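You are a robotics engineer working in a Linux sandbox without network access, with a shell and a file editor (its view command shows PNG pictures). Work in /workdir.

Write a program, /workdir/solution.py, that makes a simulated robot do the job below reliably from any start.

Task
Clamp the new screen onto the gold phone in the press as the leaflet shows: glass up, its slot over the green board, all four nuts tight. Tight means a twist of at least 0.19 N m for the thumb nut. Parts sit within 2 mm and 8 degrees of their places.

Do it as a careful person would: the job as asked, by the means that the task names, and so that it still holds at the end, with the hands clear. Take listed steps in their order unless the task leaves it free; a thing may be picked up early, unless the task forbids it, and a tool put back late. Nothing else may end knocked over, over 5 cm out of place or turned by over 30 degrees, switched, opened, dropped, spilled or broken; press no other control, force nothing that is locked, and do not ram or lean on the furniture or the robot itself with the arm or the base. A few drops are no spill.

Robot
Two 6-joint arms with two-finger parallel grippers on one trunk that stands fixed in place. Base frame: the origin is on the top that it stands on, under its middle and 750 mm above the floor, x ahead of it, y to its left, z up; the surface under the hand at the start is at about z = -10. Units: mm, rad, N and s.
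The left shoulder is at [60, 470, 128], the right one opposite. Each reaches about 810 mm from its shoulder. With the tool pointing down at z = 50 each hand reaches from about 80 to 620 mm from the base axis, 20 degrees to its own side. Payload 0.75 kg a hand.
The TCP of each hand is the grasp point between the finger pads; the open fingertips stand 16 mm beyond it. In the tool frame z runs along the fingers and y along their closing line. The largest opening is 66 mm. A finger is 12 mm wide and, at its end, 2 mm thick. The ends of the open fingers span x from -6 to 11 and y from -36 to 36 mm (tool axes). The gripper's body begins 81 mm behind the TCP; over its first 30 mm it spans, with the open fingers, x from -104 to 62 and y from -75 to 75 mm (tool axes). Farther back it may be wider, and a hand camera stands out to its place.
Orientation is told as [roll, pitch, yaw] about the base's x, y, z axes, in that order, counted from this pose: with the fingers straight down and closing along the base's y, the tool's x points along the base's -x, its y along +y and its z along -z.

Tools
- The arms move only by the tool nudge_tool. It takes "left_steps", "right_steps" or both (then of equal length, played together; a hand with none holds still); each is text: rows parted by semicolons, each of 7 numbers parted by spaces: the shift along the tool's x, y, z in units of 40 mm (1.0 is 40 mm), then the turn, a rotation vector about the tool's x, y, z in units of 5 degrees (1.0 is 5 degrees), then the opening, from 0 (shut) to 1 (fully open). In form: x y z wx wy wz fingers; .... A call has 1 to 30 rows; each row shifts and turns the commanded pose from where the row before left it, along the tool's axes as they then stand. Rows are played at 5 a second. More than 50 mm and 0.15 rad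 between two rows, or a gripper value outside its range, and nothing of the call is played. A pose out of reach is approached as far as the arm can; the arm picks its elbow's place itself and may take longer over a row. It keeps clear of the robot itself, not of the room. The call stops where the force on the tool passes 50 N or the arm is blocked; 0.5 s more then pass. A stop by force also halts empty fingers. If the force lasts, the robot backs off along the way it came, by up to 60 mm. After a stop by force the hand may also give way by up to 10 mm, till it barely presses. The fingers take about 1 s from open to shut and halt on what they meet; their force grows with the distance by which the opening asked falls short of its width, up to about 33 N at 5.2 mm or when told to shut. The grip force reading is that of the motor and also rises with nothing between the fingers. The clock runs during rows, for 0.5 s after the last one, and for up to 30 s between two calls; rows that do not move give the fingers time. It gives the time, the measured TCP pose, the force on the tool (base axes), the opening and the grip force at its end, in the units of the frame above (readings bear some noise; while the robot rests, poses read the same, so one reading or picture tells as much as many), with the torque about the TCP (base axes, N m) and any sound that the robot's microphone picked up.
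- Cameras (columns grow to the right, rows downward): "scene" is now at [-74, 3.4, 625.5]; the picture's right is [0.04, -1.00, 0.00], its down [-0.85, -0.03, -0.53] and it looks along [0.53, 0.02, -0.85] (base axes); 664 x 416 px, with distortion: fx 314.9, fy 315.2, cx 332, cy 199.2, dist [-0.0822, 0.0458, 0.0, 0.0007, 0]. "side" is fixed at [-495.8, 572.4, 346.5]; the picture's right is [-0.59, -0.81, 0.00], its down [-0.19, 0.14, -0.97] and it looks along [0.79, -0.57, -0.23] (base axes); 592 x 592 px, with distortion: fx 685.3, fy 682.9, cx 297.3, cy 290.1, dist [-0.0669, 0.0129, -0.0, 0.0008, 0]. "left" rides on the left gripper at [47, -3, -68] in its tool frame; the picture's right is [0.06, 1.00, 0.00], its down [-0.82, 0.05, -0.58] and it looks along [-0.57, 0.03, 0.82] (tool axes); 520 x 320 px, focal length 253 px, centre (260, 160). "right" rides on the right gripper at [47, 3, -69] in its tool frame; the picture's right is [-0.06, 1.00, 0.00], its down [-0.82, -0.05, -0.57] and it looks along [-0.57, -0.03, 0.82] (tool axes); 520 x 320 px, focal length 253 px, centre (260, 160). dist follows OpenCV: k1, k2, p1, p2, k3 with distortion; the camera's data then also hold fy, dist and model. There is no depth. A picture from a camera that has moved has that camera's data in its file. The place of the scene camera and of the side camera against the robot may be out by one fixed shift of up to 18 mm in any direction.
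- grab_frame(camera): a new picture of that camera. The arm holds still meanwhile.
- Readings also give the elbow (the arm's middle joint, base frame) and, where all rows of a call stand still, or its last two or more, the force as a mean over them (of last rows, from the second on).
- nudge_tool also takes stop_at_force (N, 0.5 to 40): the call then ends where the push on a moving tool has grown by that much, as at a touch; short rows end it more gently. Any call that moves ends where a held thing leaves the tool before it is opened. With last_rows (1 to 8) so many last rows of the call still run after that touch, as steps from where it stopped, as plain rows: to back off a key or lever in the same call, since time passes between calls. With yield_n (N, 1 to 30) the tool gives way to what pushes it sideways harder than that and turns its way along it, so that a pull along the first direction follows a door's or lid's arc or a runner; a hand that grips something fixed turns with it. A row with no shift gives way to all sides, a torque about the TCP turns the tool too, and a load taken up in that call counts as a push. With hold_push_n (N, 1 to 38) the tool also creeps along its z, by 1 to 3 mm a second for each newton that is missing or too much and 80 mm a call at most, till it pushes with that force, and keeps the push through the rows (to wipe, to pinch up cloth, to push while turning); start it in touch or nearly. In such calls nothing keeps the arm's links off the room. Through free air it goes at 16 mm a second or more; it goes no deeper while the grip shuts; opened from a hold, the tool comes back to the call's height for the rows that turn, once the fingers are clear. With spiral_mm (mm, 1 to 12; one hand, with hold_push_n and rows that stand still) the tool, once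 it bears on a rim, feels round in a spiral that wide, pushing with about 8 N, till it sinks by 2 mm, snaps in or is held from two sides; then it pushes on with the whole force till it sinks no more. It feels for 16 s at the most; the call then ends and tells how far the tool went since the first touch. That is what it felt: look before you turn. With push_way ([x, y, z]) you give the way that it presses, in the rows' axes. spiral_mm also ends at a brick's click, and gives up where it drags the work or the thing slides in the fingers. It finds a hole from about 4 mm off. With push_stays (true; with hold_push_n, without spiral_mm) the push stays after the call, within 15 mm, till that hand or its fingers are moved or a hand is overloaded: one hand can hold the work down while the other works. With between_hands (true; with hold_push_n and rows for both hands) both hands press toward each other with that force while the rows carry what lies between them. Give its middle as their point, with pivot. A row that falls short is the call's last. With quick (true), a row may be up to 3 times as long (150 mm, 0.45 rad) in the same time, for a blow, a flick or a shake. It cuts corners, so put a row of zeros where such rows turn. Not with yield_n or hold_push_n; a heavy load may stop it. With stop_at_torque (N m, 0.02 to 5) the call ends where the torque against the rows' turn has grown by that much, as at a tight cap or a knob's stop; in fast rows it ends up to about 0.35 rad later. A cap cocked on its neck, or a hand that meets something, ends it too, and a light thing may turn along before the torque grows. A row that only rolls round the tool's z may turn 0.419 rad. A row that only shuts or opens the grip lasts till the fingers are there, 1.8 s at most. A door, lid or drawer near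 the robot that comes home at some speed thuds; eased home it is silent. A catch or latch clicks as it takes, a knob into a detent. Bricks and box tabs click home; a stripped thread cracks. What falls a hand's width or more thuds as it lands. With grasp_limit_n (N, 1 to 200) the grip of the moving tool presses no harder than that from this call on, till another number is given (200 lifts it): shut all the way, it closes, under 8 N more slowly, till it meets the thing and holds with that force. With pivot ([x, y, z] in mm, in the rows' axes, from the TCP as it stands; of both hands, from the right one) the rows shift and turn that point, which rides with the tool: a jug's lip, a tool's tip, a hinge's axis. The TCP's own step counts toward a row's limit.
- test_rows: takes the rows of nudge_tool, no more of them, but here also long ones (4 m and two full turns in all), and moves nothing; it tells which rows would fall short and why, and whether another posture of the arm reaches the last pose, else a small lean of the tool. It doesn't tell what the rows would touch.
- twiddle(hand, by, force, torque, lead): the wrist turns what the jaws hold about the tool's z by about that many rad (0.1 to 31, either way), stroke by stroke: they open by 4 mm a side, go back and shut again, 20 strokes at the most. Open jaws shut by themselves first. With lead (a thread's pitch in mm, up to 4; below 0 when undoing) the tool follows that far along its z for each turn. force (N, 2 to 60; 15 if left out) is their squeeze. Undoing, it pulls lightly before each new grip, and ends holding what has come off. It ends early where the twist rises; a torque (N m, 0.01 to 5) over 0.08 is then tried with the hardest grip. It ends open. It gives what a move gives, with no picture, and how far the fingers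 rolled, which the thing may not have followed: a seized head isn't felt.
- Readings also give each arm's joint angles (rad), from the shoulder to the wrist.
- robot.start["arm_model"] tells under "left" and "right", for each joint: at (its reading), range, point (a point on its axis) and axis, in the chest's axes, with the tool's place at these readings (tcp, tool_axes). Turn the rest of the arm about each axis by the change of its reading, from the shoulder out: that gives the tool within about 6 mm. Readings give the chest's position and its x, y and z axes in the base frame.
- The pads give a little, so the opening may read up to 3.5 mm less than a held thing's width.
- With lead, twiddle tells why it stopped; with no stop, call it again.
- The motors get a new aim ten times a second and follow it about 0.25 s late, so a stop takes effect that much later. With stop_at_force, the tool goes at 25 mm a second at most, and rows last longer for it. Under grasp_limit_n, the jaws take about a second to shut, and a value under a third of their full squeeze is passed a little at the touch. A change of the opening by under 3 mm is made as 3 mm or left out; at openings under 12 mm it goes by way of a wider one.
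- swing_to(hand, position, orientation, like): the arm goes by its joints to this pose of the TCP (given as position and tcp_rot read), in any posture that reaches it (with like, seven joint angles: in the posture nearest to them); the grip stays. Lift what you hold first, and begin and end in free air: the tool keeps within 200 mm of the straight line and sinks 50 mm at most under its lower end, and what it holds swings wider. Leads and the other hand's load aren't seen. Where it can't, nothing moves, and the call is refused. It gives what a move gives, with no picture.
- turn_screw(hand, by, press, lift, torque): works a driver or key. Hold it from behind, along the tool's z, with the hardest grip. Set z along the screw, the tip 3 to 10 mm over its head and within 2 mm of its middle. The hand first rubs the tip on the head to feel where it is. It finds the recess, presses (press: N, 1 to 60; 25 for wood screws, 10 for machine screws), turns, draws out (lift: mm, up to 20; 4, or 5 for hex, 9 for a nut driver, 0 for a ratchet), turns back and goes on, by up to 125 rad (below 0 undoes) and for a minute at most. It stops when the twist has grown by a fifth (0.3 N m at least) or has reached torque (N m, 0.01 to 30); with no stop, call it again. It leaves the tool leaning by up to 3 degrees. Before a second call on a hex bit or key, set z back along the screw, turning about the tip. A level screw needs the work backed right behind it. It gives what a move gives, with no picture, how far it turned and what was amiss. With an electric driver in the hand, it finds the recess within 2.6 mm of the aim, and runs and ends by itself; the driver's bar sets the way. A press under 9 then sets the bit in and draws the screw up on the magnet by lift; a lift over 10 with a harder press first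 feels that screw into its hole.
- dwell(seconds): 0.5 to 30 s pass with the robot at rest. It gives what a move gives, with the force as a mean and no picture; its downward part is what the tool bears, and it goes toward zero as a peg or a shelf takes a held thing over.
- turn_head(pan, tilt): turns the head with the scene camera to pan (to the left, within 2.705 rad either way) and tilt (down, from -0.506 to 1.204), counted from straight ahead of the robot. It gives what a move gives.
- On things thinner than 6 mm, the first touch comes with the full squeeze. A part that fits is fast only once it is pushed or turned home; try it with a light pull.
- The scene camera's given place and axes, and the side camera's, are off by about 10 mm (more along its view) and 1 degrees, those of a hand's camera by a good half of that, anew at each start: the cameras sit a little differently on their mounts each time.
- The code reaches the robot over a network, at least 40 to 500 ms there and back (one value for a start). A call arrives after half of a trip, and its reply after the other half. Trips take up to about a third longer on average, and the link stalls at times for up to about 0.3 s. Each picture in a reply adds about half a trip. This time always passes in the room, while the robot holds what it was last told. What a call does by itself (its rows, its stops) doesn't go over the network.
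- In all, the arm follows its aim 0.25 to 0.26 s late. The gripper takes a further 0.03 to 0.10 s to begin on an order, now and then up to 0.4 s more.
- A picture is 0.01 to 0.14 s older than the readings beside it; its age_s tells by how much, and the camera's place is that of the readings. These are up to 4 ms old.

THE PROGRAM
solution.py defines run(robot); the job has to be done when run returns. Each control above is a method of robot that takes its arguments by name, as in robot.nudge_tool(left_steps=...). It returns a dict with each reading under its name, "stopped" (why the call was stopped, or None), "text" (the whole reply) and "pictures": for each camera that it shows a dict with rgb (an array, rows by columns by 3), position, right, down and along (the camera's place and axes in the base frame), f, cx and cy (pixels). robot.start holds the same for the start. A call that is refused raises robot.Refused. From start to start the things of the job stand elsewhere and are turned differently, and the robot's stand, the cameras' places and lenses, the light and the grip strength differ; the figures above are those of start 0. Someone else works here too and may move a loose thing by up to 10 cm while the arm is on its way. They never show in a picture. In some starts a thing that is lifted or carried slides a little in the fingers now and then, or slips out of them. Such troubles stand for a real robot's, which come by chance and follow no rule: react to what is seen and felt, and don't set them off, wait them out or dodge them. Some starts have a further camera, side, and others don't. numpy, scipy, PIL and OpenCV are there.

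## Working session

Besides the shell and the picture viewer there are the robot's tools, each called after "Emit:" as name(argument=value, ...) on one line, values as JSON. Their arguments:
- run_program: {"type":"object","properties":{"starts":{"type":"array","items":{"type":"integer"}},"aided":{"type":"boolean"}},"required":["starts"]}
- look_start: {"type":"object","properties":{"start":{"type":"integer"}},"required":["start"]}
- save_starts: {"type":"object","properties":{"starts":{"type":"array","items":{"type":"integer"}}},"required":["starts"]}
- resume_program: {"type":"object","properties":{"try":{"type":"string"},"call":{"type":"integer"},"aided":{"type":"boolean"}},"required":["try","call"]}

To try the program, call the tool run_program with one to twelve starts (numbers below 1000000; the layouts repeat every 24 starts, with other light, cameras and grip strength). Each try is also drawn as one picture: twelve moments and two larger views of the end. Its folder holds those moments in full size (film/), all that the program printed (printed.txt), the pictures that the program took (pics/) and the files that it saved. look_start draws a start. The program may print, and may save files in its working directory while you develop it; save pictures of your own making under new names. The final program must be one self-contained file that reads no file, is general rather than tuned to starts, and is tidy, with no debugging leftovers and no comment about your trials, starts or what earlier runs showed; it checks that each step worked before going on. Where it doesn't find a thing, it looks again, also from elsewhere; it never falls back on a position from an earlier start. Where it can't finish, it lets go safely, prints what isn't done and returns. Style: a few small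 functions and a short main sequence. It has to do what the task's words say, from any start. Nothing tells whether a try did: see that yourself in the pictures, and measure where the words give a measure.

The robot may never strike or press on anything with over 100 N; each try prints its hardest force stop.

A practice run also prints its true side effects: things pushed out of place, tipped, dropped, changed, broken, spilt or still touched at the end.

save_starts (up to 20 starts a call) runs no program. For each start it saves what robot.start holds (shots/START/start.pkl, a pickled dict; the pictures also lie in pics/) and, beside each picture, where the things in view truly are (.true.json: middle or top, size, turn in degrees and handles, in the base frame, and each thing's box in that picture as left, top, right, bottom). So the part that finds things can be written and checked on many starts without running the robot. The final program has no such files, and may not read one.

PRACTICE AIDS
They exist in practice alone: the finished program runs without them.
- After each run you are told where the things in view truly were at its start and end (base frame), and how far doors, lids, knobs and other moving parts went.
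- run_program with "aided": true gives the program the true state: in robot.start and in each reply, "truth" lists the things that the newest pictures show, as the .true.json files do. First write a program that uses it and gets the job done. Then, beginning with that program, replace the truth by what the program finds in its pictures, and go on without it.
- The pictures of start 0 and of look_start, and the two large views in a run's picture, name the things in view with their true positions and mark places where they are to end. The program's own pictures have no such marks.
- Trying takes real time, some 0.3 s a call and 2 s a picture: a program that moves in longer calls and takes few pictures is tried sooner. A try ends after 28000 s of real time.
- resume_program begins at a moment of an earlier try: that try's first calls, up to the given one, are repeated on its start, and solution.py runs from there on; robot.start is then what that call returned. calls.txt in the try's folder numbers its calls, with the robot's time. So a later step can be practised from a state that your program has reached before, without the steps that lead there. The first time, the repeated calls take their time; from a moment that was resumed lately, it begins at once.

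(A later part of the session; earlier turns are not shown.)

View /workdir/v/a.png

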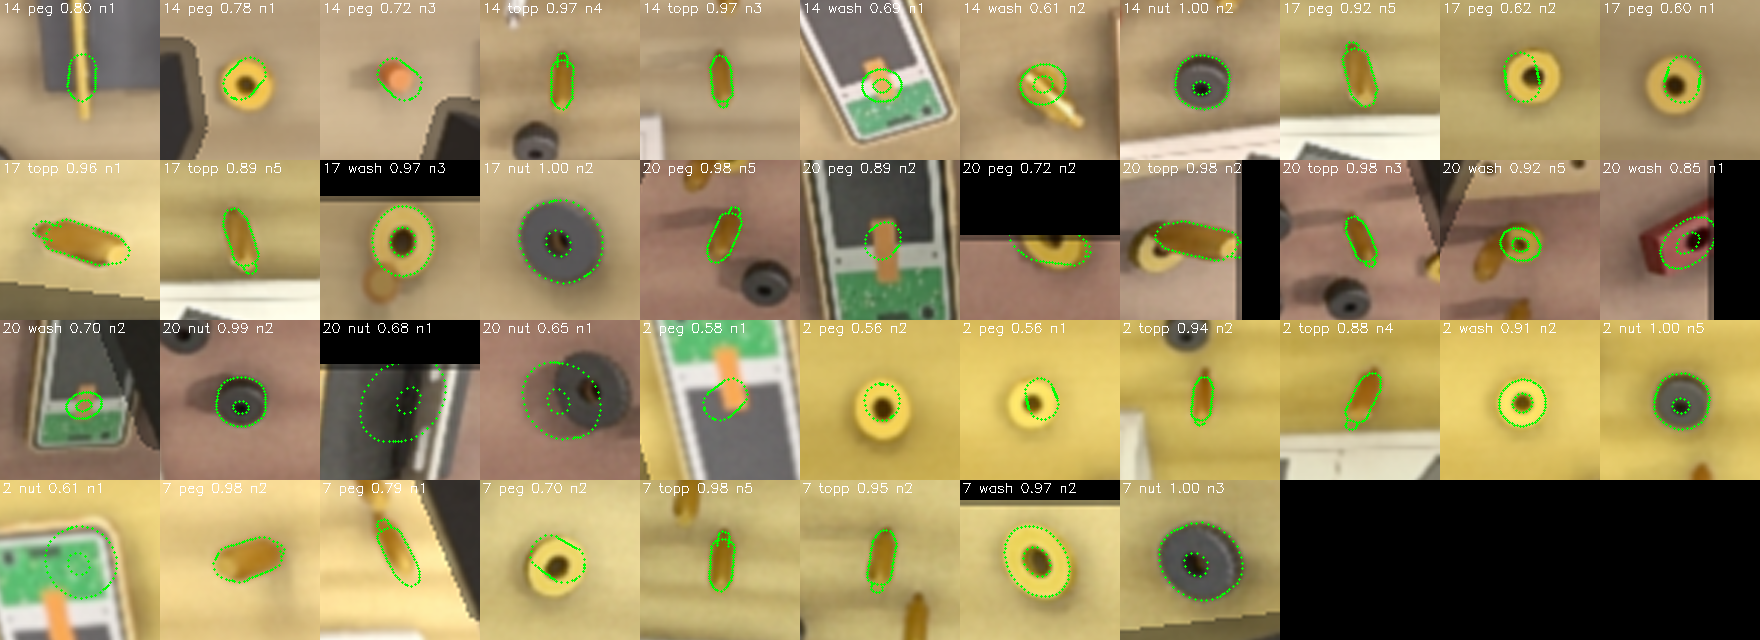

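```bash
cd /workdir; ls; wc -l src/*.py; cat mk; cat src/a_core.py
```

```text
ba1.py
ba2.pkl
ba2.py
ba3.pkl
ba3.py
ba4.py
cal1.pkl
cal1.py
ef.py
fing.pkl
fing.py
fing2.py
geo.py
mk
mont.py
pics
runs
shots
solution.py
src
start0
stiff.py
t1.py
t10.py
t11.py
t12.py
t13.py
t14.py
t15.pkl
t15.py
t16.py
t17.pkl
t17.py
t18.py
t2.py
t3.py
t4.py
t5.py
t6.py
t7.py
t8.py
t9.py
t_load.py
top.py
tr.py
v
x_cal.py
  493 src/a_core.py
   55 src/b_find.py
   91 src/c_calib.py
  112 src/d_world.py
  751 total
#!/bin/bash
# ./mk [extra files]: solution.py = src/*.py + extra
cd /workdir; cat src/*.py "$@" > solution.py; python -c "import ast;ast.parse(open('solution.py').read())" && wc -l solution.py
"""Clamp a new screen onto a phone in a screw press, in the order of the press's leaflet.

Lengths are in mm and angles in rad. Poses are 4 x 4 matrices. A part's frame lies at the middle of
its underside. A hand's frame lies between the fingertips, with z toward the wrist and x away from
the hand's camera. The kit's measures are nominal; their common scale is measured at each start.
"""
from contextlib import suppress

import cv2
import numpy as np
from numpy import pi
from numpy.linalg import inv, norm
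from scipy.linalg import block_diag
from scipy.optimize import least_squares
from scipy.spatial.transform import Rotation


class Trouble(Exception):
    """A step did not work out."""


# ---------------------------------------------------------------- poses

def pose(place=(0, 0, 0), turn=(0, 0, 0)):
    frame = np.eye(4)
    frame[:3, :3] = cv2.Rodrigues(np.array(turn, float))[0]
    frame[:3, 3] = place
    return frame


def level(place, yaw=0.0):
    return pose(place, (0, 0, yaw))


def from_axes(place, axes):
    return pose(place, Rotation.from_matrix(np.transpose(axes)).as_rotvec())


def twist(frame):
    return np.r_[frame[:3, 3], Rotation.from_matrix(frame[:3, :3]).as_rotvec()]


def apply(frame, points):
    return np.asarray(points) @ frame[:3, :3].T + frame[:3, 3]


def raised(frame, height):
    return pose((0, 0, height)) @ frame


def bearing(vector):
    return np.arctan2(vector[1], vector[0])


def wrapped(angle):
    return (angle + pi) % (2 * pi) - pi


def apart(a, b):
    return norm(a[:2, 3] - b[:2, 3])


def spread(*deviations):
    return np.diag(np.square(deviations))


# ---------------------------------------------------------------- shapes

DARK = np.array([-1, -1, -1]) / 3
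GOLD = np.array([0.5, 0.3, -0.8])
BLUE = np.array([-0.5, -0.2, 0.7])
RED = np.array([0.8, -0.7, -0.1])
GREEN = np.array([-0.6, 0.8, -0.2])

DECK = 14
HOLES = [(68.5, 0), (50, 36), (50, -36), (-50, 36), (-50, -36), (-68.5, 0)]
STUDS = [(31, 48), (-31, -48), (31, -48), (-31, 48)]
STUD_TOP = 72
SLABS = {"phone": (124, 59, 8), "screen": (123.5, 58.5, 2.4), "pad": (123, 58, 6),
         "plate": (123, 58, 10), "bar": (122, 18, 10), "tray": (120, 74, 14)}
ROUNDS = {"peg": [(9, 5.8), (30, 5.8), (36, 3.6)], "washer": [(0, 9.9), (6, 9.9)],
          "nut": [(3, 13), (12, 13)]}
PIN = 2.8
TOPPLED = pose((-20, 0, 6), (0, pi / 2, 0))
SLOPE = pose(turn=(0, -pi / 3, 0))


def ring(x, y, z, radius, count=24):
    turn = np.arange(count) * 2 * pi / count
    return np.c_[x + radius * np.cos(turn), y + radius * np.sin(turn), np.full(count, z)]


def oblong(length, width, z, radius=0.01, x=0.0):
    turn = (np.arange(4)[:, None] + np.linspace(0, 1, 5)).ravel() * pi / 2
    signs = np.repeat([(1, 1), (-1, 1), (-1, -1), (1, -1)], 5, axis=0)
    corners = signs * (length / 2 - radius, width / 2 - radius) + (x, 0)
    return np.c_[corners + radius * np.c_[np.cos(turn), np.sin(turn)], np.full(20, z)]


def edges(line, colour, count, closed=True):
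    """Rows of point, tangent and the colour that the line's left side has more of."""
    line = np.vstack([line, line[:1]]) if closed else np.array(line, float)
    steps = np.diff(line, axis=0)
    ends = np.cumsum(norm(steps, axis=1))
    along = (np.arange(count) + 0.5) / count * ends[-1]
    index = np.searchsorted(ends, along)
    tangents = steps[index] / norm(steps[index], axis=1, keepdims=True)
    points = line[index + 1] - tangents * (ends[index] - along)[:, None]
    return np.c_[points, tangents, np.tile(colour, (count, 1))]


def silhouette(points, eye):
    """The points that bound a convex body, anticlockwise as the eye sees them."""
    back = (eye - points.mean(0)) / norm(eye - points.mean(0))
    across = np.cross((0.1, 1, 0.2), back)
    rays = (points - eye) / ((eye - points) @ back)[:, None]
    plane = np.c_[rays @ across, rays @ np.cross(back, across)]
    return points[cv2.convexHull(np.float32(plane * 1000), returnPoints=False).ravel()]


def body(kind):
    if kind == "toppled peg":
        return apply(TOPPLED, np.vstack([body("peg"), ring(0, 0, 0, PIN)]))
    if kind in ROUNDS:
        return np.vstack([ring(0, 0, z, radius) for z, radius in ROUNDS[kind]])
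    length, width, height = SLABS[kind]
    return np.vstack([oblong(length, width, z, 8 if 50 < width < 60 else 1) for z in (0, height)])


def press_edges(eye):
    rim = edges(oblong(180, 124, DECK), BLUE, 120)
    rim[np.cross(eye - rim[:, :3], rim[:, 3:6])[:, 2] > 0, 6:] -= 0.7 * DARK
    found = [rim, edges(oblong(116, 52, DECK + 2), DARK, 60)]
    found += [edges(ring(x, y, DECK, 2.95), DARK, 10) for x, y in HOLES]
    for x, y in STUDS:
        side = np.cross((0, 0, 1), eye - (x, y, 0))
        side *= 4.05 / norm(side)
        low, high = np.array([x, y, DECK + 35]), np.array([x, y, DECK + 47])
        found += [edges([low + side, high + side], -DARK, 5, False),
                  edges([high - side, low - side], -DARK, 5, False)]
    return found


def peg_edges(eye):
    pin = edges(silhouette(np.vstack([ring(0, 0, z, PIN) for z in (0.5, 9)]), eye), GOLD, 20)
    points = pin[:, :3]
    crossing = points + (eye - points) * (9 - points[:, 2:]) / np.maximum(eye[2] - points[:, 2:], 1e-6)
    return [edges(silhouette(body("peg"), eye), GOLD, 48),
            pin[(points[:, 2] < 8) & (norm(crossing[:, :2], axis=1) > 6.5)]]


def outline(kind, eye):
    """The edges of a thing that an eye in its frame sees."""
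    if kind == "press":
        return np.vstack(press_edges(eye))
    if kind == "peg":
        return np.vstack(peg_edges(eye))
    if kind == "toppled peg":
        rows = outline("peg", apply(inv(TOPPLED), eye))
        return np.c_[apply(TOPPLED, rows[:, :3]), rows[:, 3:6] @ TOPPLED[:3, :3].T, rows[:, 6:]]
    if kind == "leaflet":
        line = apply(SLOPE, [(150, 210, 0), (0, 210, 0), (0, -210, 0), (150, -210, 0)])
        return edges(line, BLUE - DARK, 70, False)
    top = body(kind)[:, 2].max()
    face = body(kind)[body(kind)[:, 2] == top]
    if kind == "washer":
        found = [edges(face, GOLD - DARK, 48), edges(ring(0, 0, top, 4.1), DARK, 16)]
    elif kind == "nut":
        found = [edges(silhouette(body(kind), eye), DARK + BLUE, 48), edges(ring(0, 0, top, 4.1), DARK, 12)]
    elif kind == "phone":
        found = [edges(oblong(118, 54, top, 6), DARK, 48), edges(oblong(113, 48.7, top, 4), -DARK, 48),
                 edges(oblong(67.5, 40.2, top, 1, -11.6), DARK, 32),
                 edges(oblong(22.7, 43.5, top, x=43.2), GREEN, 24)]
    elif kind == "screen":
        found = [edges(face, BLUE - DARK, 60), edges(oblong(92, 51.5, top), DARK, 60),
                 edges(oblong(2.6, 19, top, 1.2, 53.8), DARK, 14)]
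    elif kind == "bar":
        found = [edges(silhouette(body(kind), eye), RED, 70)]
        found += [edges(ring(x, 0, top, 4.1), DARK, 12) for x in (-48, 48)]
    elif kind == "tray":
        found = [edges(face, -DARK, 50)]
        found += [edges(ring(x, y, top, 3.5), DARK, 6) for x in (-42, 0, 42) for y in (-21, 21)]
    else:
        found = [edges(face, BLUE - 0.4 * DARK * (kind == "plate"), 90)]
    return np.vstack(found)


def finger_corners(width, side, up):
    """A finger's section, up from its tip: near outer, near inner, far inner and far outer corner."""
    near, far = -8.25 - 0.2 * up, 1.7 + 0.362 * up
    inner, outer = side * (width / 2 + 0.1 * up), side * (width / 2 + 1.65 + 0.436 * up)
    return np.array([(near, outer, up), (near, inner, up), (far, inner, up), (far, outer, up)])


def finger_edges(width):
    found = []
    for side in (1, -1):
        tip, root = finger_corners(width, side, 0), finger_corners(width, side, 36)
        for line, count in (([root[0], tip[0]], 24), (tip[1:3], 10), ([tip[2], root[2]], 24)):
            found.append(edges(line[::side], DARK, count, False))
    return np.vstack(found)


# ---------------------------------------------------------------- pictures

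EDGE_BIAS = 0.25


class View:
    """A picture with the pose of its camera."""

    def __init__(self, picture, camera):
        self.rgb = cv2.GaussianBlur(np.float32(picture["rgb"]), (0, 0), 0.7) + 12
        self.log = np.log(self.rgb)
        self.camera = camera
        self.focal = np.array([picture["f"], picture.get("fy", picture["f"])])
        self.centre = np.array([picture["cx"], picture["cy"]]) - 0.5
        self.lens = picture.get("dist", (0, 0))
        self.free = np.zeros(self.rgb.shape[:2], np.float32)
        self.free[2:-2, 2:-2] = 1

    @property
    def eye(self):
        return self.camera[:3, 3]

    def pixels(self, points):
        local = apply(inv(self.camera), points)
        flat = local[..., :2] / np.maximum(local[..., 2:], 1)
        square = np.minimum((flat ** 2).sum(-1, keepdims=True), 2)
        return flat * (1 + self.lens[0] * square + self.lens[1] * square ** 2) * self.focal + self.centre

    @staticmethod
    def read(image, pixels):
        """The image's values at these pixels; zero outside it."""
        spots = np.float32(pixels).reshape(-1, 2)
        padded = np.resize(spots, (len(spots) // 512 + 1, 512, 2))
        values = cv2.remap(image, padded, None, cv2.INTER_LINEAR).reshape(-1, *image.shape[2:])
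        return values[:len(spots)].reshape(pixels.shape[:-1] + image.shape[2:])

    def hide(self, points):
        """Leaves what lies behind this convex body out of all fits."""
        hull = cv2.convexHull(np.int32(np.clip(self.pixels(points), -9999, 9999)))
        cv2.fillConvexPoly(self.free, hull, 0)
        cv2.polylines(self.free, [hull], True, 0, 7)

    def edge_gaps(self, spots, normals, colours, reach):
        """How far along each normal an edge lies, which spots are in view and which have an edge."""
        steps = np.arange(-reach - 1, reach + 1.1, 0.5)
        strip = self.read(self.rgb, spots[:, None] + steps[:, None] * normals[:, None])
        slope = (strip[:, :-2] - strip[:, 2:]) / (strip.mean(1, keepdims=True) + 1)
        strength, steps = np.einsum("nsc,nc->ns", slope, colours), steps[1:-1]
        low, mid, high = strength[:, :-2], strength[:, 1:-1], strength[:, 2:]
        peaks = mid * (mid >= low) * (mid >= high) * np.exp(-0.5 * (steps[1:-1] / reach) ** 2)
        best = np.arange(len(spots)), peaks.argmax(1)
        shift = (low - high)[best] / np.minimum((low - 2 * mid + high)[best], -1e-9) / 4
        gaps = steps[1:-1][best[1]] + np.clip(shift, -0.5, 0.5)
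        seen = self.read(self.free, spots) > 0.99
        return gaps, seen, seen & (peaks[best] > 0.02)

    def fit(self, shape, guess, doubt, slop, about=None):
        """The pose near the guess at which a shape's edges meet the picture's.

        doubt is the guess's covariance as a twist in its own frame, or in the frame `about`; slop is
        how far its edges may lie from their places. Also gives the share of the edges in view that
        are met, and the doubt that is left.
        """
        about = guess if about is None else about
        inside, prior, state = inv(about) @ guess, block_diag(inv(doubt), EDGE_BIAS ** -2), np.zeros(7)
        widest = max(slop * self.focal[0] / norm(self.eye - guess[:3, 3]), 2.5)

        def placed(x):
            return about @ pose(x[:3], x[3:6]) @ inside

        for reach in [*np.geomspace(widest, 2, 2 + int(2.5 * np.log(widest / 2))), 2]:
            rows = shape(apply(inv(placed(state)), self.eye))
            spots = self.pixels(apply(placed(state), rows[:, :3]))
            along = self.pixels(apply(placed(state), rows[:, :3] + 0.1 * rows[:, 3:6])) - spots
            normals = along[:, ::-1] * (-1, 1) / (norm(along, axis=1, keepdims=True) + 1e-9)
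            gaps, seen, found = self.edge_gaps(spots + state[6] * normals, normals, rows[:, 6:], reach)
            moved = [self.pixels(apply(placed(state + step), rows[:, :3])) for step in np.eye(7)[:6] * 1e-4]
            slopes = np.c_[((moved - spots) * normals).sum(-1).T * 1e4, np.ones(len(rows))]
            step = np.zeros(7)
            for _ in range(8):
                weights = found / (1 + ((gaps - slopes @ step) * 4 / reach) ** 2)
                weights *= 4 * min(1, 30 / (weights.sum() + 1))
                left = inv(slopes.T * weights @ slopes + prior)
                step = left @ (slopes.T * weights @ gaps - prior @ state)
            state += step
        met = found & (abs(gaps - slopes @ step) < 0.9)
        return placed(state), met.sum() / max(seen.sum(), 0.3 * len(rows)), left[:6, :6]

    def match(self, shape, eye, places, yaws, gap):
        """Scores a shape, seen from this eye, at many level poses by the contrast across its edges."""
        rows = shape(eye)
        inward = np.cross(eye - rows[:, :3], rows[:, 3:6])
        inward *= gap / norm(inward, axis=1, keepdims=True)
        pairs = np.array([rows[:, :3] + inward, rows[:, :3] - inward])
        scores, chosen = np.zeros(len(places)), np.arange(len(places))
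        for stride in (5, 1):
            x, y, z = np.moveaxis(pairs[:, ::stride], -1, 0)
            for part in np.array_split(chosen, len(chosen) // 4000 + 1):
                cos, sin = np.cos(yaws[part, None, None]), np.sin(yaws[part, None, None])
                turned = np.stack([cos * x - sin * y, sin * x + cos * y, z + 0 * cos], -1)
                spots = self.pixels(turned + places[part, None, None])
                values, seen = self.read(self.log, spots), self.read(self.free, spots).min(1) > 0.99
                contrast = np.tanh(((values[:, 0] - values[:, 1]) * rows[::stride, 6:]).sum(-1) / 0.2)
                scores[part] = (contrast * seen).sum(1) / np.maximum(seen.sum(1), 0.7 * x.shape[1])
            chosen = np.argsort(-scores)[:1500] if stride > 1 else chosen[np.argsort(-scores[chosen])]
        return [(level(places[index], yaws[index]), scores[index]) for index in chosen]


# ---------------------------------------------------------------- arms

TIPS = pose((0, 0, 16), (0, pi, 0))
MOUNTS = {"left": pose((46.2, -3.08, -68.62), (-0.4901, -0.4617, 1.4593)),
          "right": pose((46.1, 2.78, -67.53), (-0.4689, -0.4979, 1.5741))}
FULL_OPENING = 66
WRIST = (0, 0, 216)
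SPAN = 599


def camera_of(picture):
    return from_axes(picture["position"], [picture[axis] for axis in ("right", "down", "along")])


class Arm:
    """An arm with the errors of its joints' zeros and of its camera's mount taken out."""

    def __init__(self, robot, name):
        model, used = robot.start["arm_model"][name], [0, 1, 3, 4, 5, 6]
        chest = np.array(robot.start["chest position"])
        self.robot, self.name, self.side = robot, name, 1 if name == "left" else -1
        self.zero, self.axes = np.array(model["at"])[used], np.array(model["axis"])[used]
        self.axes /= norm(self.axes, axis=1, keepdims=True)
        self.pivots = np.array(model["point"])[used] + chest
        self.home = from_axes(model["tcp"] + chest, model["tool_axes"]) @ TIPS
        self.mount = inv(TIPS) @ MOUNTS[name]
        self.limits = np.array(model["range"])[used]
        self.offsets, self.lead, self.opening = np.zeros(6), np.zeros(6), FULL_OPENING
        self.note(robot.start)

    def forward(self, joints):
        """The hand's pose at these joint angles, and its Jacobian."""
        frame, axes, pivots = np.eye(4), [], []
        for axis, pivot, angle in zip(self.axes, self.pivots, joints - self.zero):
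            axes.append(frame[:3, :3] @ axis)
            pivots.append(apply(frame, pivot))
            frame = frame @ pose(pivot, axis * angle) @ pose(-pivot)
        frame = frame @ self.home
        return frame, np.c_[np.cross(axes, frame[:3, 3] - pivots), axes].T

    def solve(self, target, joints):
        for _ in range(30):
            frame, jacobian = self.forward(joints)
            step = np.linalg.solve(jacobian, np.r_[(target - frame)[:3, 3], twist(target @ inv(frame))[3:]])
            joints = joints + step / max(1, abs(step).max() / 0.3)
            if abs(step).max() < 1e-5:
                return joints
        raise Trouble("a pose is out of the %s arm's reach" % self.name)

    def note(self, reply):
        place, angles = reply[self.name + "_position"], reply[self.name + "_tcp_rot"]
        tool = pose(place, Rotation.from_euler("xyz", angles).as_rotvec()) @ pose(turn=(0, pi, 0))
        self.joints = self.solve(tool @ TIPS, np.delete(reply[self.name + "_joint angles"], 2))
        self.width, self.reply = reply[self.name + "_width"], reply

    @property
    def hand(self):
        return self.forward(self.joints + self.offsets)[0]

    def outward(self, frame):
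        """The way from the shoulder to the wrist with the hand at this pose."""
        return apply(frame, WRIST) - self.pivots[1]

    def within_reach(self, frame):
        """This pose, drawn toward the shoulder or pushed from it as far as the arm needs."""
        way = self.outward(frame)
        radius = np.clip(norm(way[:2]), 170, np.sqrt(max(SPAN ** 2 - way[2] ** 2, 0)))
        return pose((*way[:2] * (radius / norm(way[:2]) - 1), 0)) @ frame

    def posture(self, frame):
        """The motor angles that put the hand at this pose."""
        joints = self.solve(frame, np.array([bearing(self.outward(frame)), 0.4, 1.4, 0, 1.4, 0]))
        return wrapped(joints - self.offsets)

    def reaches(self, frame):
        """Whether the arm can hold this pose clear of its joints' limits and of a straight wrist."""
        if norm(self.outward(frame)) > SPAN + 2 or norm(self.outward(frame)[:2]) < 120:
            return False
        try:
            joints = self.posture(frame)
        except Trouble:
            return False
        inside = (self.limits[:, 0] + 0.07 < joints) & (joints < self.limits[:, 1] - 0.07)
        return inside.all() and joints[2] > 0.3 and abs(joints[3]) < 1.7 and joints[4] > 0.4

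    def viewpoint(self, point, height, back, swing=0.0):
        """A pose that shows a point between the fingers, from about this far above and back from it."""
        place = apply(level(point, bearing(point - self.pivots[1]) + swing), (-back, 0, height))
        for _ in range(4):
            way = point - place
            pitch = 0.4 - np.arctan2(norm(way[:2]), height)
            frame = self.within_reach(level(place, bearing(way)) @ pose(turn=(0, pitch, 0)))
            place = frame[:3, 3]
        return frame

    def slack(self):
        """How far each joint's command has to lead it before friction lets it move."""
        return np.array([4, 1 + norm(self.outward(self.hand)[:2]) / 45, 6, 3, 4, 4]) / 1000

    def route(self, joints, target, pace):
        """Motor angles along a straight line; the wrist rolls the way that stays within its range."""
        start, goal = self.forward(joints + self.offsets)[0], self.posture(target)
        roll = goal[5] - joints[5]
        end = self.forward(np.r_[goal[:5], joints[5]] + self.offsets)[0]
        shift, turn = (end - start)[:3, 3], twist(inv(start) @ end)[3:]
        count = int(np.ceil(1.25 * max(norm(shift) / pace, (norm(turn) + abs(roll)) / 0.125) + 1e-9))
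        path, joints = [], joints + self.offsets
        for share in np.arange(1, count + 1) / count:
            share -= np.sin(2 * pi * share) / (8 * pi)
            joints = self.solve(pose(shift * share) @ start @ pose(turn=turn * share), joints)
            path.append(joints - self.offsets + np.eye(6)[5] * roll * share)
        return path

    def rows(self, aims):
        tools = [self.forward(aim)[0] @ inv(TIPS) for aim in aims]
        steps = [twist(inv(a) @ b) / np.repeat([40, np.radians(5)], 3) for a, b in zip(tools, tools[1:])]
        return "; ".join(" ".join("%.5f" % value for value in (*step, self.opening / FULL_OPENING))
                         for step in steps)

    def play(self, aims, **options):
        """Leads the joints' commands through these angles, from the present command on."""
        aims = [self.joints + self.lead] + aims
        for start in range(0, len(aims) - 1, 30):
            part = aims[start:start + 31]
            self.note(self.robot.nudge_tool(**{self.name + "_steps": self.rows(part)}, **options))
            self.lead = np.zeros(6) if self.reply["stopped"] else part[-1] - self.joints
            if self.reply["stopped"]:
                break

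    def push(self, *targets, pace=35, **options):
        """Moves along straight lines, on which the hand may meet something."""
        slack, path, lead, aims = self.slack(), [self.joints], self.lead, []
        for target in targets:
            path += self.route(path[-1], target, pace)
        for step, joints in zip(np.diff(path, axis=0), path[1:]):
            lead = np.clip(lead + 8 * step, -slack, slack)
            aims.append(joints + lead)
        self.play(aims + aims[-1:], **options)
        return lead

    def move(self, *targets, pace=35):
        """Moves through free air, where nothing but friction keeps the joints from their commands."""
        lead = self.push(*targets, pace=pace)
        self.lead = np.clip((lead + self.lead) / 2, -self.slack(), self.slack())
        if self.reply["stopped"]:
            raise Trouble("the %s arm was stopped: %s" % (self.name, self.reply["stopped"]))

    def travel(self, target, height):
        """Goes to a pose, crossing the table no lower than this height."""
        ends = [self.within_reach(raised(frame, height - frame[2, 3]))
                for frame in (self.hand, target) if frame[2, 3] < height - 5]
        self.move(*ends, target)

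    def trim(self, target, point):
        """Brings a point of the hand's frame over its place at the target, by the wrist alone."""
        frame, jacobian = self.forward(self.joints + self.offsets)
        lever = frame[:3, :3] @ point
        slopes = (jacobian[:3] + np.cross(jacobian[3:].T, lever).T)[:2, 3:5]
        step = np.linalg.solve(slopes, (apply(target, point) - apply(frame, point))[:2])
        aim = self.joints + self.lead
        aim[3:5] = self.joints[3:5] + step + np.clip(8 * step, -self.slack()[3:5], self.slack()[3:5])
        self.play([aim, aim])

    def grip(self, opening, **options):
        self.opening = min(opening, FULL_OPENING)
        self.play([self.joints + self.lead] * 2, **options)

    def snap(self):
        """A picture from the hand; its camera's place also gives the finest reading of the joints."""
        picture = self.robot.grab_frame(camera=self.name)["pictures"][self.name]
        aim = self.joints + self.lead
        self.joints = self.solve(camera_of(picture) @ inv(MOUNTS[self.name]) @ TIPS, self.joints)
        self.lead = aim - self.joints
        return picture

    def look(self, picture=None):
        picture = picture or self.snap()
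        view = View(picture, self.hand @ self.mount)
        for side in (1, -1):
            corners = [finger_corners(self.width, side, up) for up in (0, 45)]
            view.hide(apply(self.hand, np.vstack(corners + [corners[1] + (-8, 0, 5)])))
        return view
```

```bash
cd /workdir; cat src/b_find.py src/c_calib.py src/d_world.py
```

```text
# ---------------------------------------------------------------- finding things

HOLDER = 11


def scaled(kind, scale):
    return lambda eye: outline(kind, eye / scale) * np.repeat([scale, 1], [3, 6])


def seeds(view, kind, height, step):
    """Places on the table whose colour in the view suits this kind of thing."""
    x, y = np.mgrid[-20:660:step, -680:480:step]
    places = np.stack([x, y, np.full(x.shape, height)], -1)
    spots = view.pixels(places + (0, 0, 20 if kind == "peg" else 8))
    seen = (view.read(view.free, spots) > 0.99) & (norm(places - view.eye, axis=-1) < 1.6 * view.eye[2])
    if not seen.any():
        return places[seen]
    red, green, blue = np.moveaxis(view.read(view.log, spots), -1, 0)
    warmth, wood = red - blue, np.median((red - blue)[seen])
    suits = {"peg": warmth > wood + 0.35, "toppled peg": warmth > wood + 0.3, "washer": warmth > wood + 0.1,
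             "pad": warmth < -0.35, "bar": red - green > 0.55, "leaflet": x > 350,
             "tray": (warmth > 0.2) & (red > np.median(red[seen]))}.get(kind, abs(warmth) < 0.3)
    size = {"press": 80, "bar": 10, "peg": 6, "toppled peg": 8, "washer": 18, "nut": 20}.get(kind, 40)
    share = cv2.blur(np.float32(suits & seen), (size // step, size // step))
    return places[share > (0.35 if size < 30 else 0.6)]


def likely_poses(view, kind, scale, height, step, count):
    """Level poses at this height at which the view may show a kind of thing, best first."""
    places = seeds(view, kind, height, step)
    if kind in ROUNDS:
        eye, yaws = np.array([200, 0, 330]), bearing((view.eye - places).T)
    else:
        turns = {"leaflet": np.arange(-0.6, 0.6, 0.04), "toppled peg": np.arange(0, 2 * pi, 0.2)}.get(
            kind, np.arange(0, 2 * pi if kind in ("phone", "screen") else pi, step / 60))
        eye, yaws = np.array([0, 0, 2000]), np.tile(turns, len(places))
        places = np.repeat(places, len(turns), axis=0)
    found = []
    for frame, score in view.match(scaled(kind, scale), eye, places, yaws, 0.8 * step):
        if score > 0.25 and len(found) < count and all(apart(frame, other) > 12 for other in found):
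            found.append(frame)
    return found


def sight_press(view, table):
    """The press in a view whose camera's pose and the kit's scale are only roughly known."""
    fits = [(*view.fit(scaled("press", scale), frame, spread(15, 15, 20, 0.06, 0.06, 0.1), 12)[:2], scale)
            for scale in (0.8, 0.88, 0.96, 1.05, 1.15)
            for frame in likely_poses(view, "press", scale, table, 10, 2)]
    frame, share, scale = max(fits, key=lambda fit: fit[1], default=(None, 0, 1))
    if share < 0.6:
        raise Trouble("the press is not in view")
    return frame, scale


# ---------------------------------------------------------------- calibration

PRESS_VIEWS = [(185, 80, 0), (135, 90, 0), (125, 50, 1.2), (140, 130, 0.9), (230, 170, 0),
               (140, 130, -0.9), (125, 50, -1.2), (125, 25, 0)]
CLEAR = 135


def park(arm, table):
    arm.travel(level((300, 430 * arm.side, table + 190)), table + CLEAR)


def measure_mount(arm):
    """Finds where the camera sits from the fingers' outline in its pictures."""
    shifts = np.mgrid[-18:19:1.5, -18:19:1.5, -24:25:3].reshape(3, -1).T
    fits = []
    for opening in (30, 48, FULL_OPENING):
        arm.grip(opening)
        view = View(arm.snap(), arm.mount)
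        fingers = lambda eye: finger_edges(arm.width)
        guess = view.match(fingers, view.eye, shifts, np.zeros(len(shifts)), 1)[0][0]
        frame, share, _ = view.fit(fingers, guess, spread(3, 3, 3, 0.004, 0.004, 0.004), 1.5, arm.mount)
        if share > 0.7:
            fits.append(twist(inv(frame)))
    if not fits:
        raise Trouble("the %s camera does not show the fingers clearly" % arm.name)
    shift = np.median(fits, axis=0)
    arm.mount = pose(shift[:3], shift[3:]) @ arm.mount


class Calibration:
    """Fits the joints' zeros, the cameras' mounts, the press's pose and the kit's scale to sightings."""

    def __init__(self, arms, press):
        self.arms, self.mounts, self.sightings = arms, [arm.mount for arm in arms], []
        self.prior = np.r_[np.zeros(24), press[:3, 3], bearing(press[:, 0]), 1]
        self.leeway = np.r_[np.tile([0.04] * 6 + [0.5] * 3 + [0.004] * 3, 2), 20, 20, 6, 0.05, 0.06]
        self.state = self.prior
        self.take(self.state)

    def take(self, state):
        for arm, mount, values in zip(self.arms, self.mounts, state[:24].reshape(2, 12)):
            arm.offsets, arm.mount = values[:6], mount @ pose(values[6:9], values[9:])
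        self.press, self.scale = level(state[24:27], state[27]), state[28]

    def errors(self, state):
        """Where each sighting puts the press, as a twist from where it is taken to be."""
        self.take(state)
        sized = np.diag([self.scale] * 3 + [1])
        return np.array([twist(inv(self.press) @ arm.forward(joints + arm.offsets)[0] @ arm.mount
                               @ sized @ seen @ inv(sized)) for arm, joints, seen in self.sightings])

    def add(self, arm, view):
        scale, doubt = self.scale, spread(10, 10, 10, 0.04, 0.04, 0.04)
        frame, share, _ = view.fit(scaled("press", scale), self.press, doubt, 9)
        if share < 0.7:
            frame, scale = sight_press(view, self.press[2, 3])
        if frame[:3, 0] @ self.press[:3, 0] < 0:
            frame = frame @ level((0, 0, 0), pi)
        seen = inv(view.camera) @ view.fit(scaled("press", scale), frame, 4 * doubt, 2)[0]
        seen[:3, 3] /= scale
        self.sightings.append((arm, arm.joints, seen))
        self.state = least_squares(self.misfit, self.state, x_scale=self.leeway, max_nfev=8).x
        self.take(self.state)

    def misfit(self, state):
        errors = self.errors(state) / (0.3, 0.3, 0.5, 0.003, 0.003, 0.002)
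        return np.r_[errors.ravel(), (state - self.prior) / self.leeway]


def scene_view(robot, pan=0.0, tilt=1.0):
    robot.turn_head(pan=pan, tilt=tilt)
    picture = robot.grab_frame(camera="scene")["pictures"]["scene"]
    return View(picture, camera_of(picture))


def calibrate(robot, arms):
    view = scene_view(robot)
    frame = sight_press(view, -5)[0]
    way = frame[:3, 3] - view.eye
    fit = Calibration(arms, level(view.eye + way * (-5 - view.eye[2]) / way[2], bearing(frame[:, 0])))
    for arm in arms:
        for height, back, swing in PRESS_VIEWS:
            target = arm.viewpoint(fit.press[:3, 3], height, back, swing)
            if arm.reaches(target):
                arm.travel(target, -100)
                with suppress(Trouble):
                    fit.add(arm, arm.look())
        park(arm, fit.press[2, 3])
    return fit


# ---------------------------------------------------------------- the bench

KINDS = ["phone", "screen", "pad", "bar", "tray", "plate", "nut", "peg", "toppled peg", "washer"]
SWEEP = {"right": [(x, y) for y in (-470, -260, -50) for x in (110, 250, 390)[::1 if y != -260 else -1]],
         "left": [(x, y) for y in (310, 130) for x in (110, 250, 390)[::1 if y != 130 else -1]]}


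class Thing:
    """A thing's pose, and the doubt about it."""

    def __init__(self, kind, scale, frame, quality=1.0):
        self.kind, self.scale, self.frame, self.quality = kind, scale, frame, quality
        self.forget()

    def forget(self):
        self.doubt = spread(4, 4, 4 if "peg" in self.kind else 1.5, 0.003, 0.003, 0.06)

    def refit(self, view, slop):
        doubt = self.doubt + spread(0.3, 0.3, 0.3, 0.002, 0.002, 0.003)
        frame, share, doubt = view.fit(scaled(self.kind, self.scale), self.frame, doubt, slop)
        if share > 0.55:
            self.frame, self.doubt = frame, doubt
        return share > 0.55

    def points(self):
        return apply(self.frame, body(self.kind) * self.scale)

    def solid(self):
        low, high = (bound(body(self.kind) * self.scale, axis=0) for bound in (np.min, np.max))
        return solid(self.frame, low, high, high[0] if self.kind in ROUNDS else 0)


def solid(frame, low, high, rounding=0.0):
    """An obstacle: a box between two corners in a frame, its upright edges rounded."""
    half = np.subtract(high, low) / 2 - (rounding, rounding, 0)
    return inv(frame @ pose(np.add(low, high) / 2)), half, rounding


def post(frame, x, y, radius, height):
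    return solid(frame, (x - radius, y - radius, 0), (x + radius, y + radius, height), radius)


def clearance(points, solids):
    frames, halves, roundings = (np.array(column) for column in zip(*solids))
    beyond = abs(points @ frames[:, :3, :3].transpose(0, 2, 1) + frames[:, None, :3, 3]) - halves[:, None]
    aside = norm(np.maximum(beyond[..., :2], 0), axis=-1) - roundings[:, None]
    return np.maximum(aside, beyond[..., 2]).min()


class Bench:
    """The robot, and what it knows of the press and of the loose things around it."""

    def __init__(self, robot):
        self.robot, self.arms = robot, [Arm(robot, "right"), Arm(robot, "left")]
        for arm in self.arms:
            park(arm, -5)
            measure_mount(arm)
        fit = calibrate(robot, self.arms)
        self.scale, self.table, self.active = fit.scale, fit.press[2, 3], None
        self.press = Thing("press", fit.scale, fit.press)
        self.loose, self.fitted = [], []
        self.leaflet = self.find_leaflet()

    def find_leaflet(self):
        view = scene_view(self.robot)
        frame = view.fit(scaled("press", self.scale), self.press.frame,
                         spread(10, 10, 14, 0.015, 0.015, 0.015), 25, view.camera)[0]
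        view.camera = self.press.frame @ inv(frame) @ view.camera
        for guess in likely_poses(view, "leaflet", 1, self.table, 12, 1):
            return view.fit(scaled("leaflet", 1), guess, spread(10, 10, 0.1, 0.001, 0.001, 0.05), 10)[0]
        raise Trouble("the leaflet is not in view")

    def use(self, arm):
        """Clears the table's middle of the other arm."""
        if self.active not in (None, arm):
            park(self.active, self.table)
        self.active = arm

    def placed(self):
        return [Thing(kind, self.scale, self.press.frame @ seat) for kind, seat in self.fitted]

    def solids(self, without=None):
        table, size = level((0, 0, self.table)), self.scale
        found = [post(table, 0, 0, 64, 15), post(table, 0, 0, 50, 105), post(table, 0, 0, 32, 600),
                 solid(self.leaflet @ SLOPE, (0, -230, -150), (330, 230, 0)),
                 solid(self.press.frame, (-90 * size, -62 * size, 0), (90 * size, 62 * size, DECK * size))]
        for y in (-470, 470):
            found += [solid(table, (-200, y - 110, 0), (165, y + 110, 25)), post(table, 60, y, 80, 170)]
        found += [post(self.press.frame, x * size, y * size, 4.3, STUD_TOP * size) for x, y in STUDS]
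        things = self.loose + [thing for thing in self.placed() if thing.kind == "peg"]
        return found + [thing.solid() for thing in things if thing is not without]

    def sightings(self, view):
        """The loose things that a view shows; each claims its part of the picture."""
        view.hide(apply(self.leaflet @ SLOPE, [(x, y, 0) for x in (5, 220) for y in (-220, 220)]))
        found = []
        for kind in KINDS:
            shape, step = scaled(kind, self.scale), 5 if kind in SLABS else 2
            height = self.table + HOLDER * (kind == "screen")
            for guess in likely_poses(view, kind, self.scale, height, step, 3 if kind in SLABS else 8):
                thing = Thing(kind, self.scale, guess)
                if thing.refit(view, step) and clearance(thing.points().mean(0)[None], self.solids()[:9]) > 0:
                    frame = thing.frame
                    thing.quality = view.match(shape, apply(inv(frame), view.eye), frame[None, :3, 3],
                                               bearing(frame[:, :1]), 2)[0][1]
                    found.append(thing)
        return found

    def update(self, view):
        pass
```

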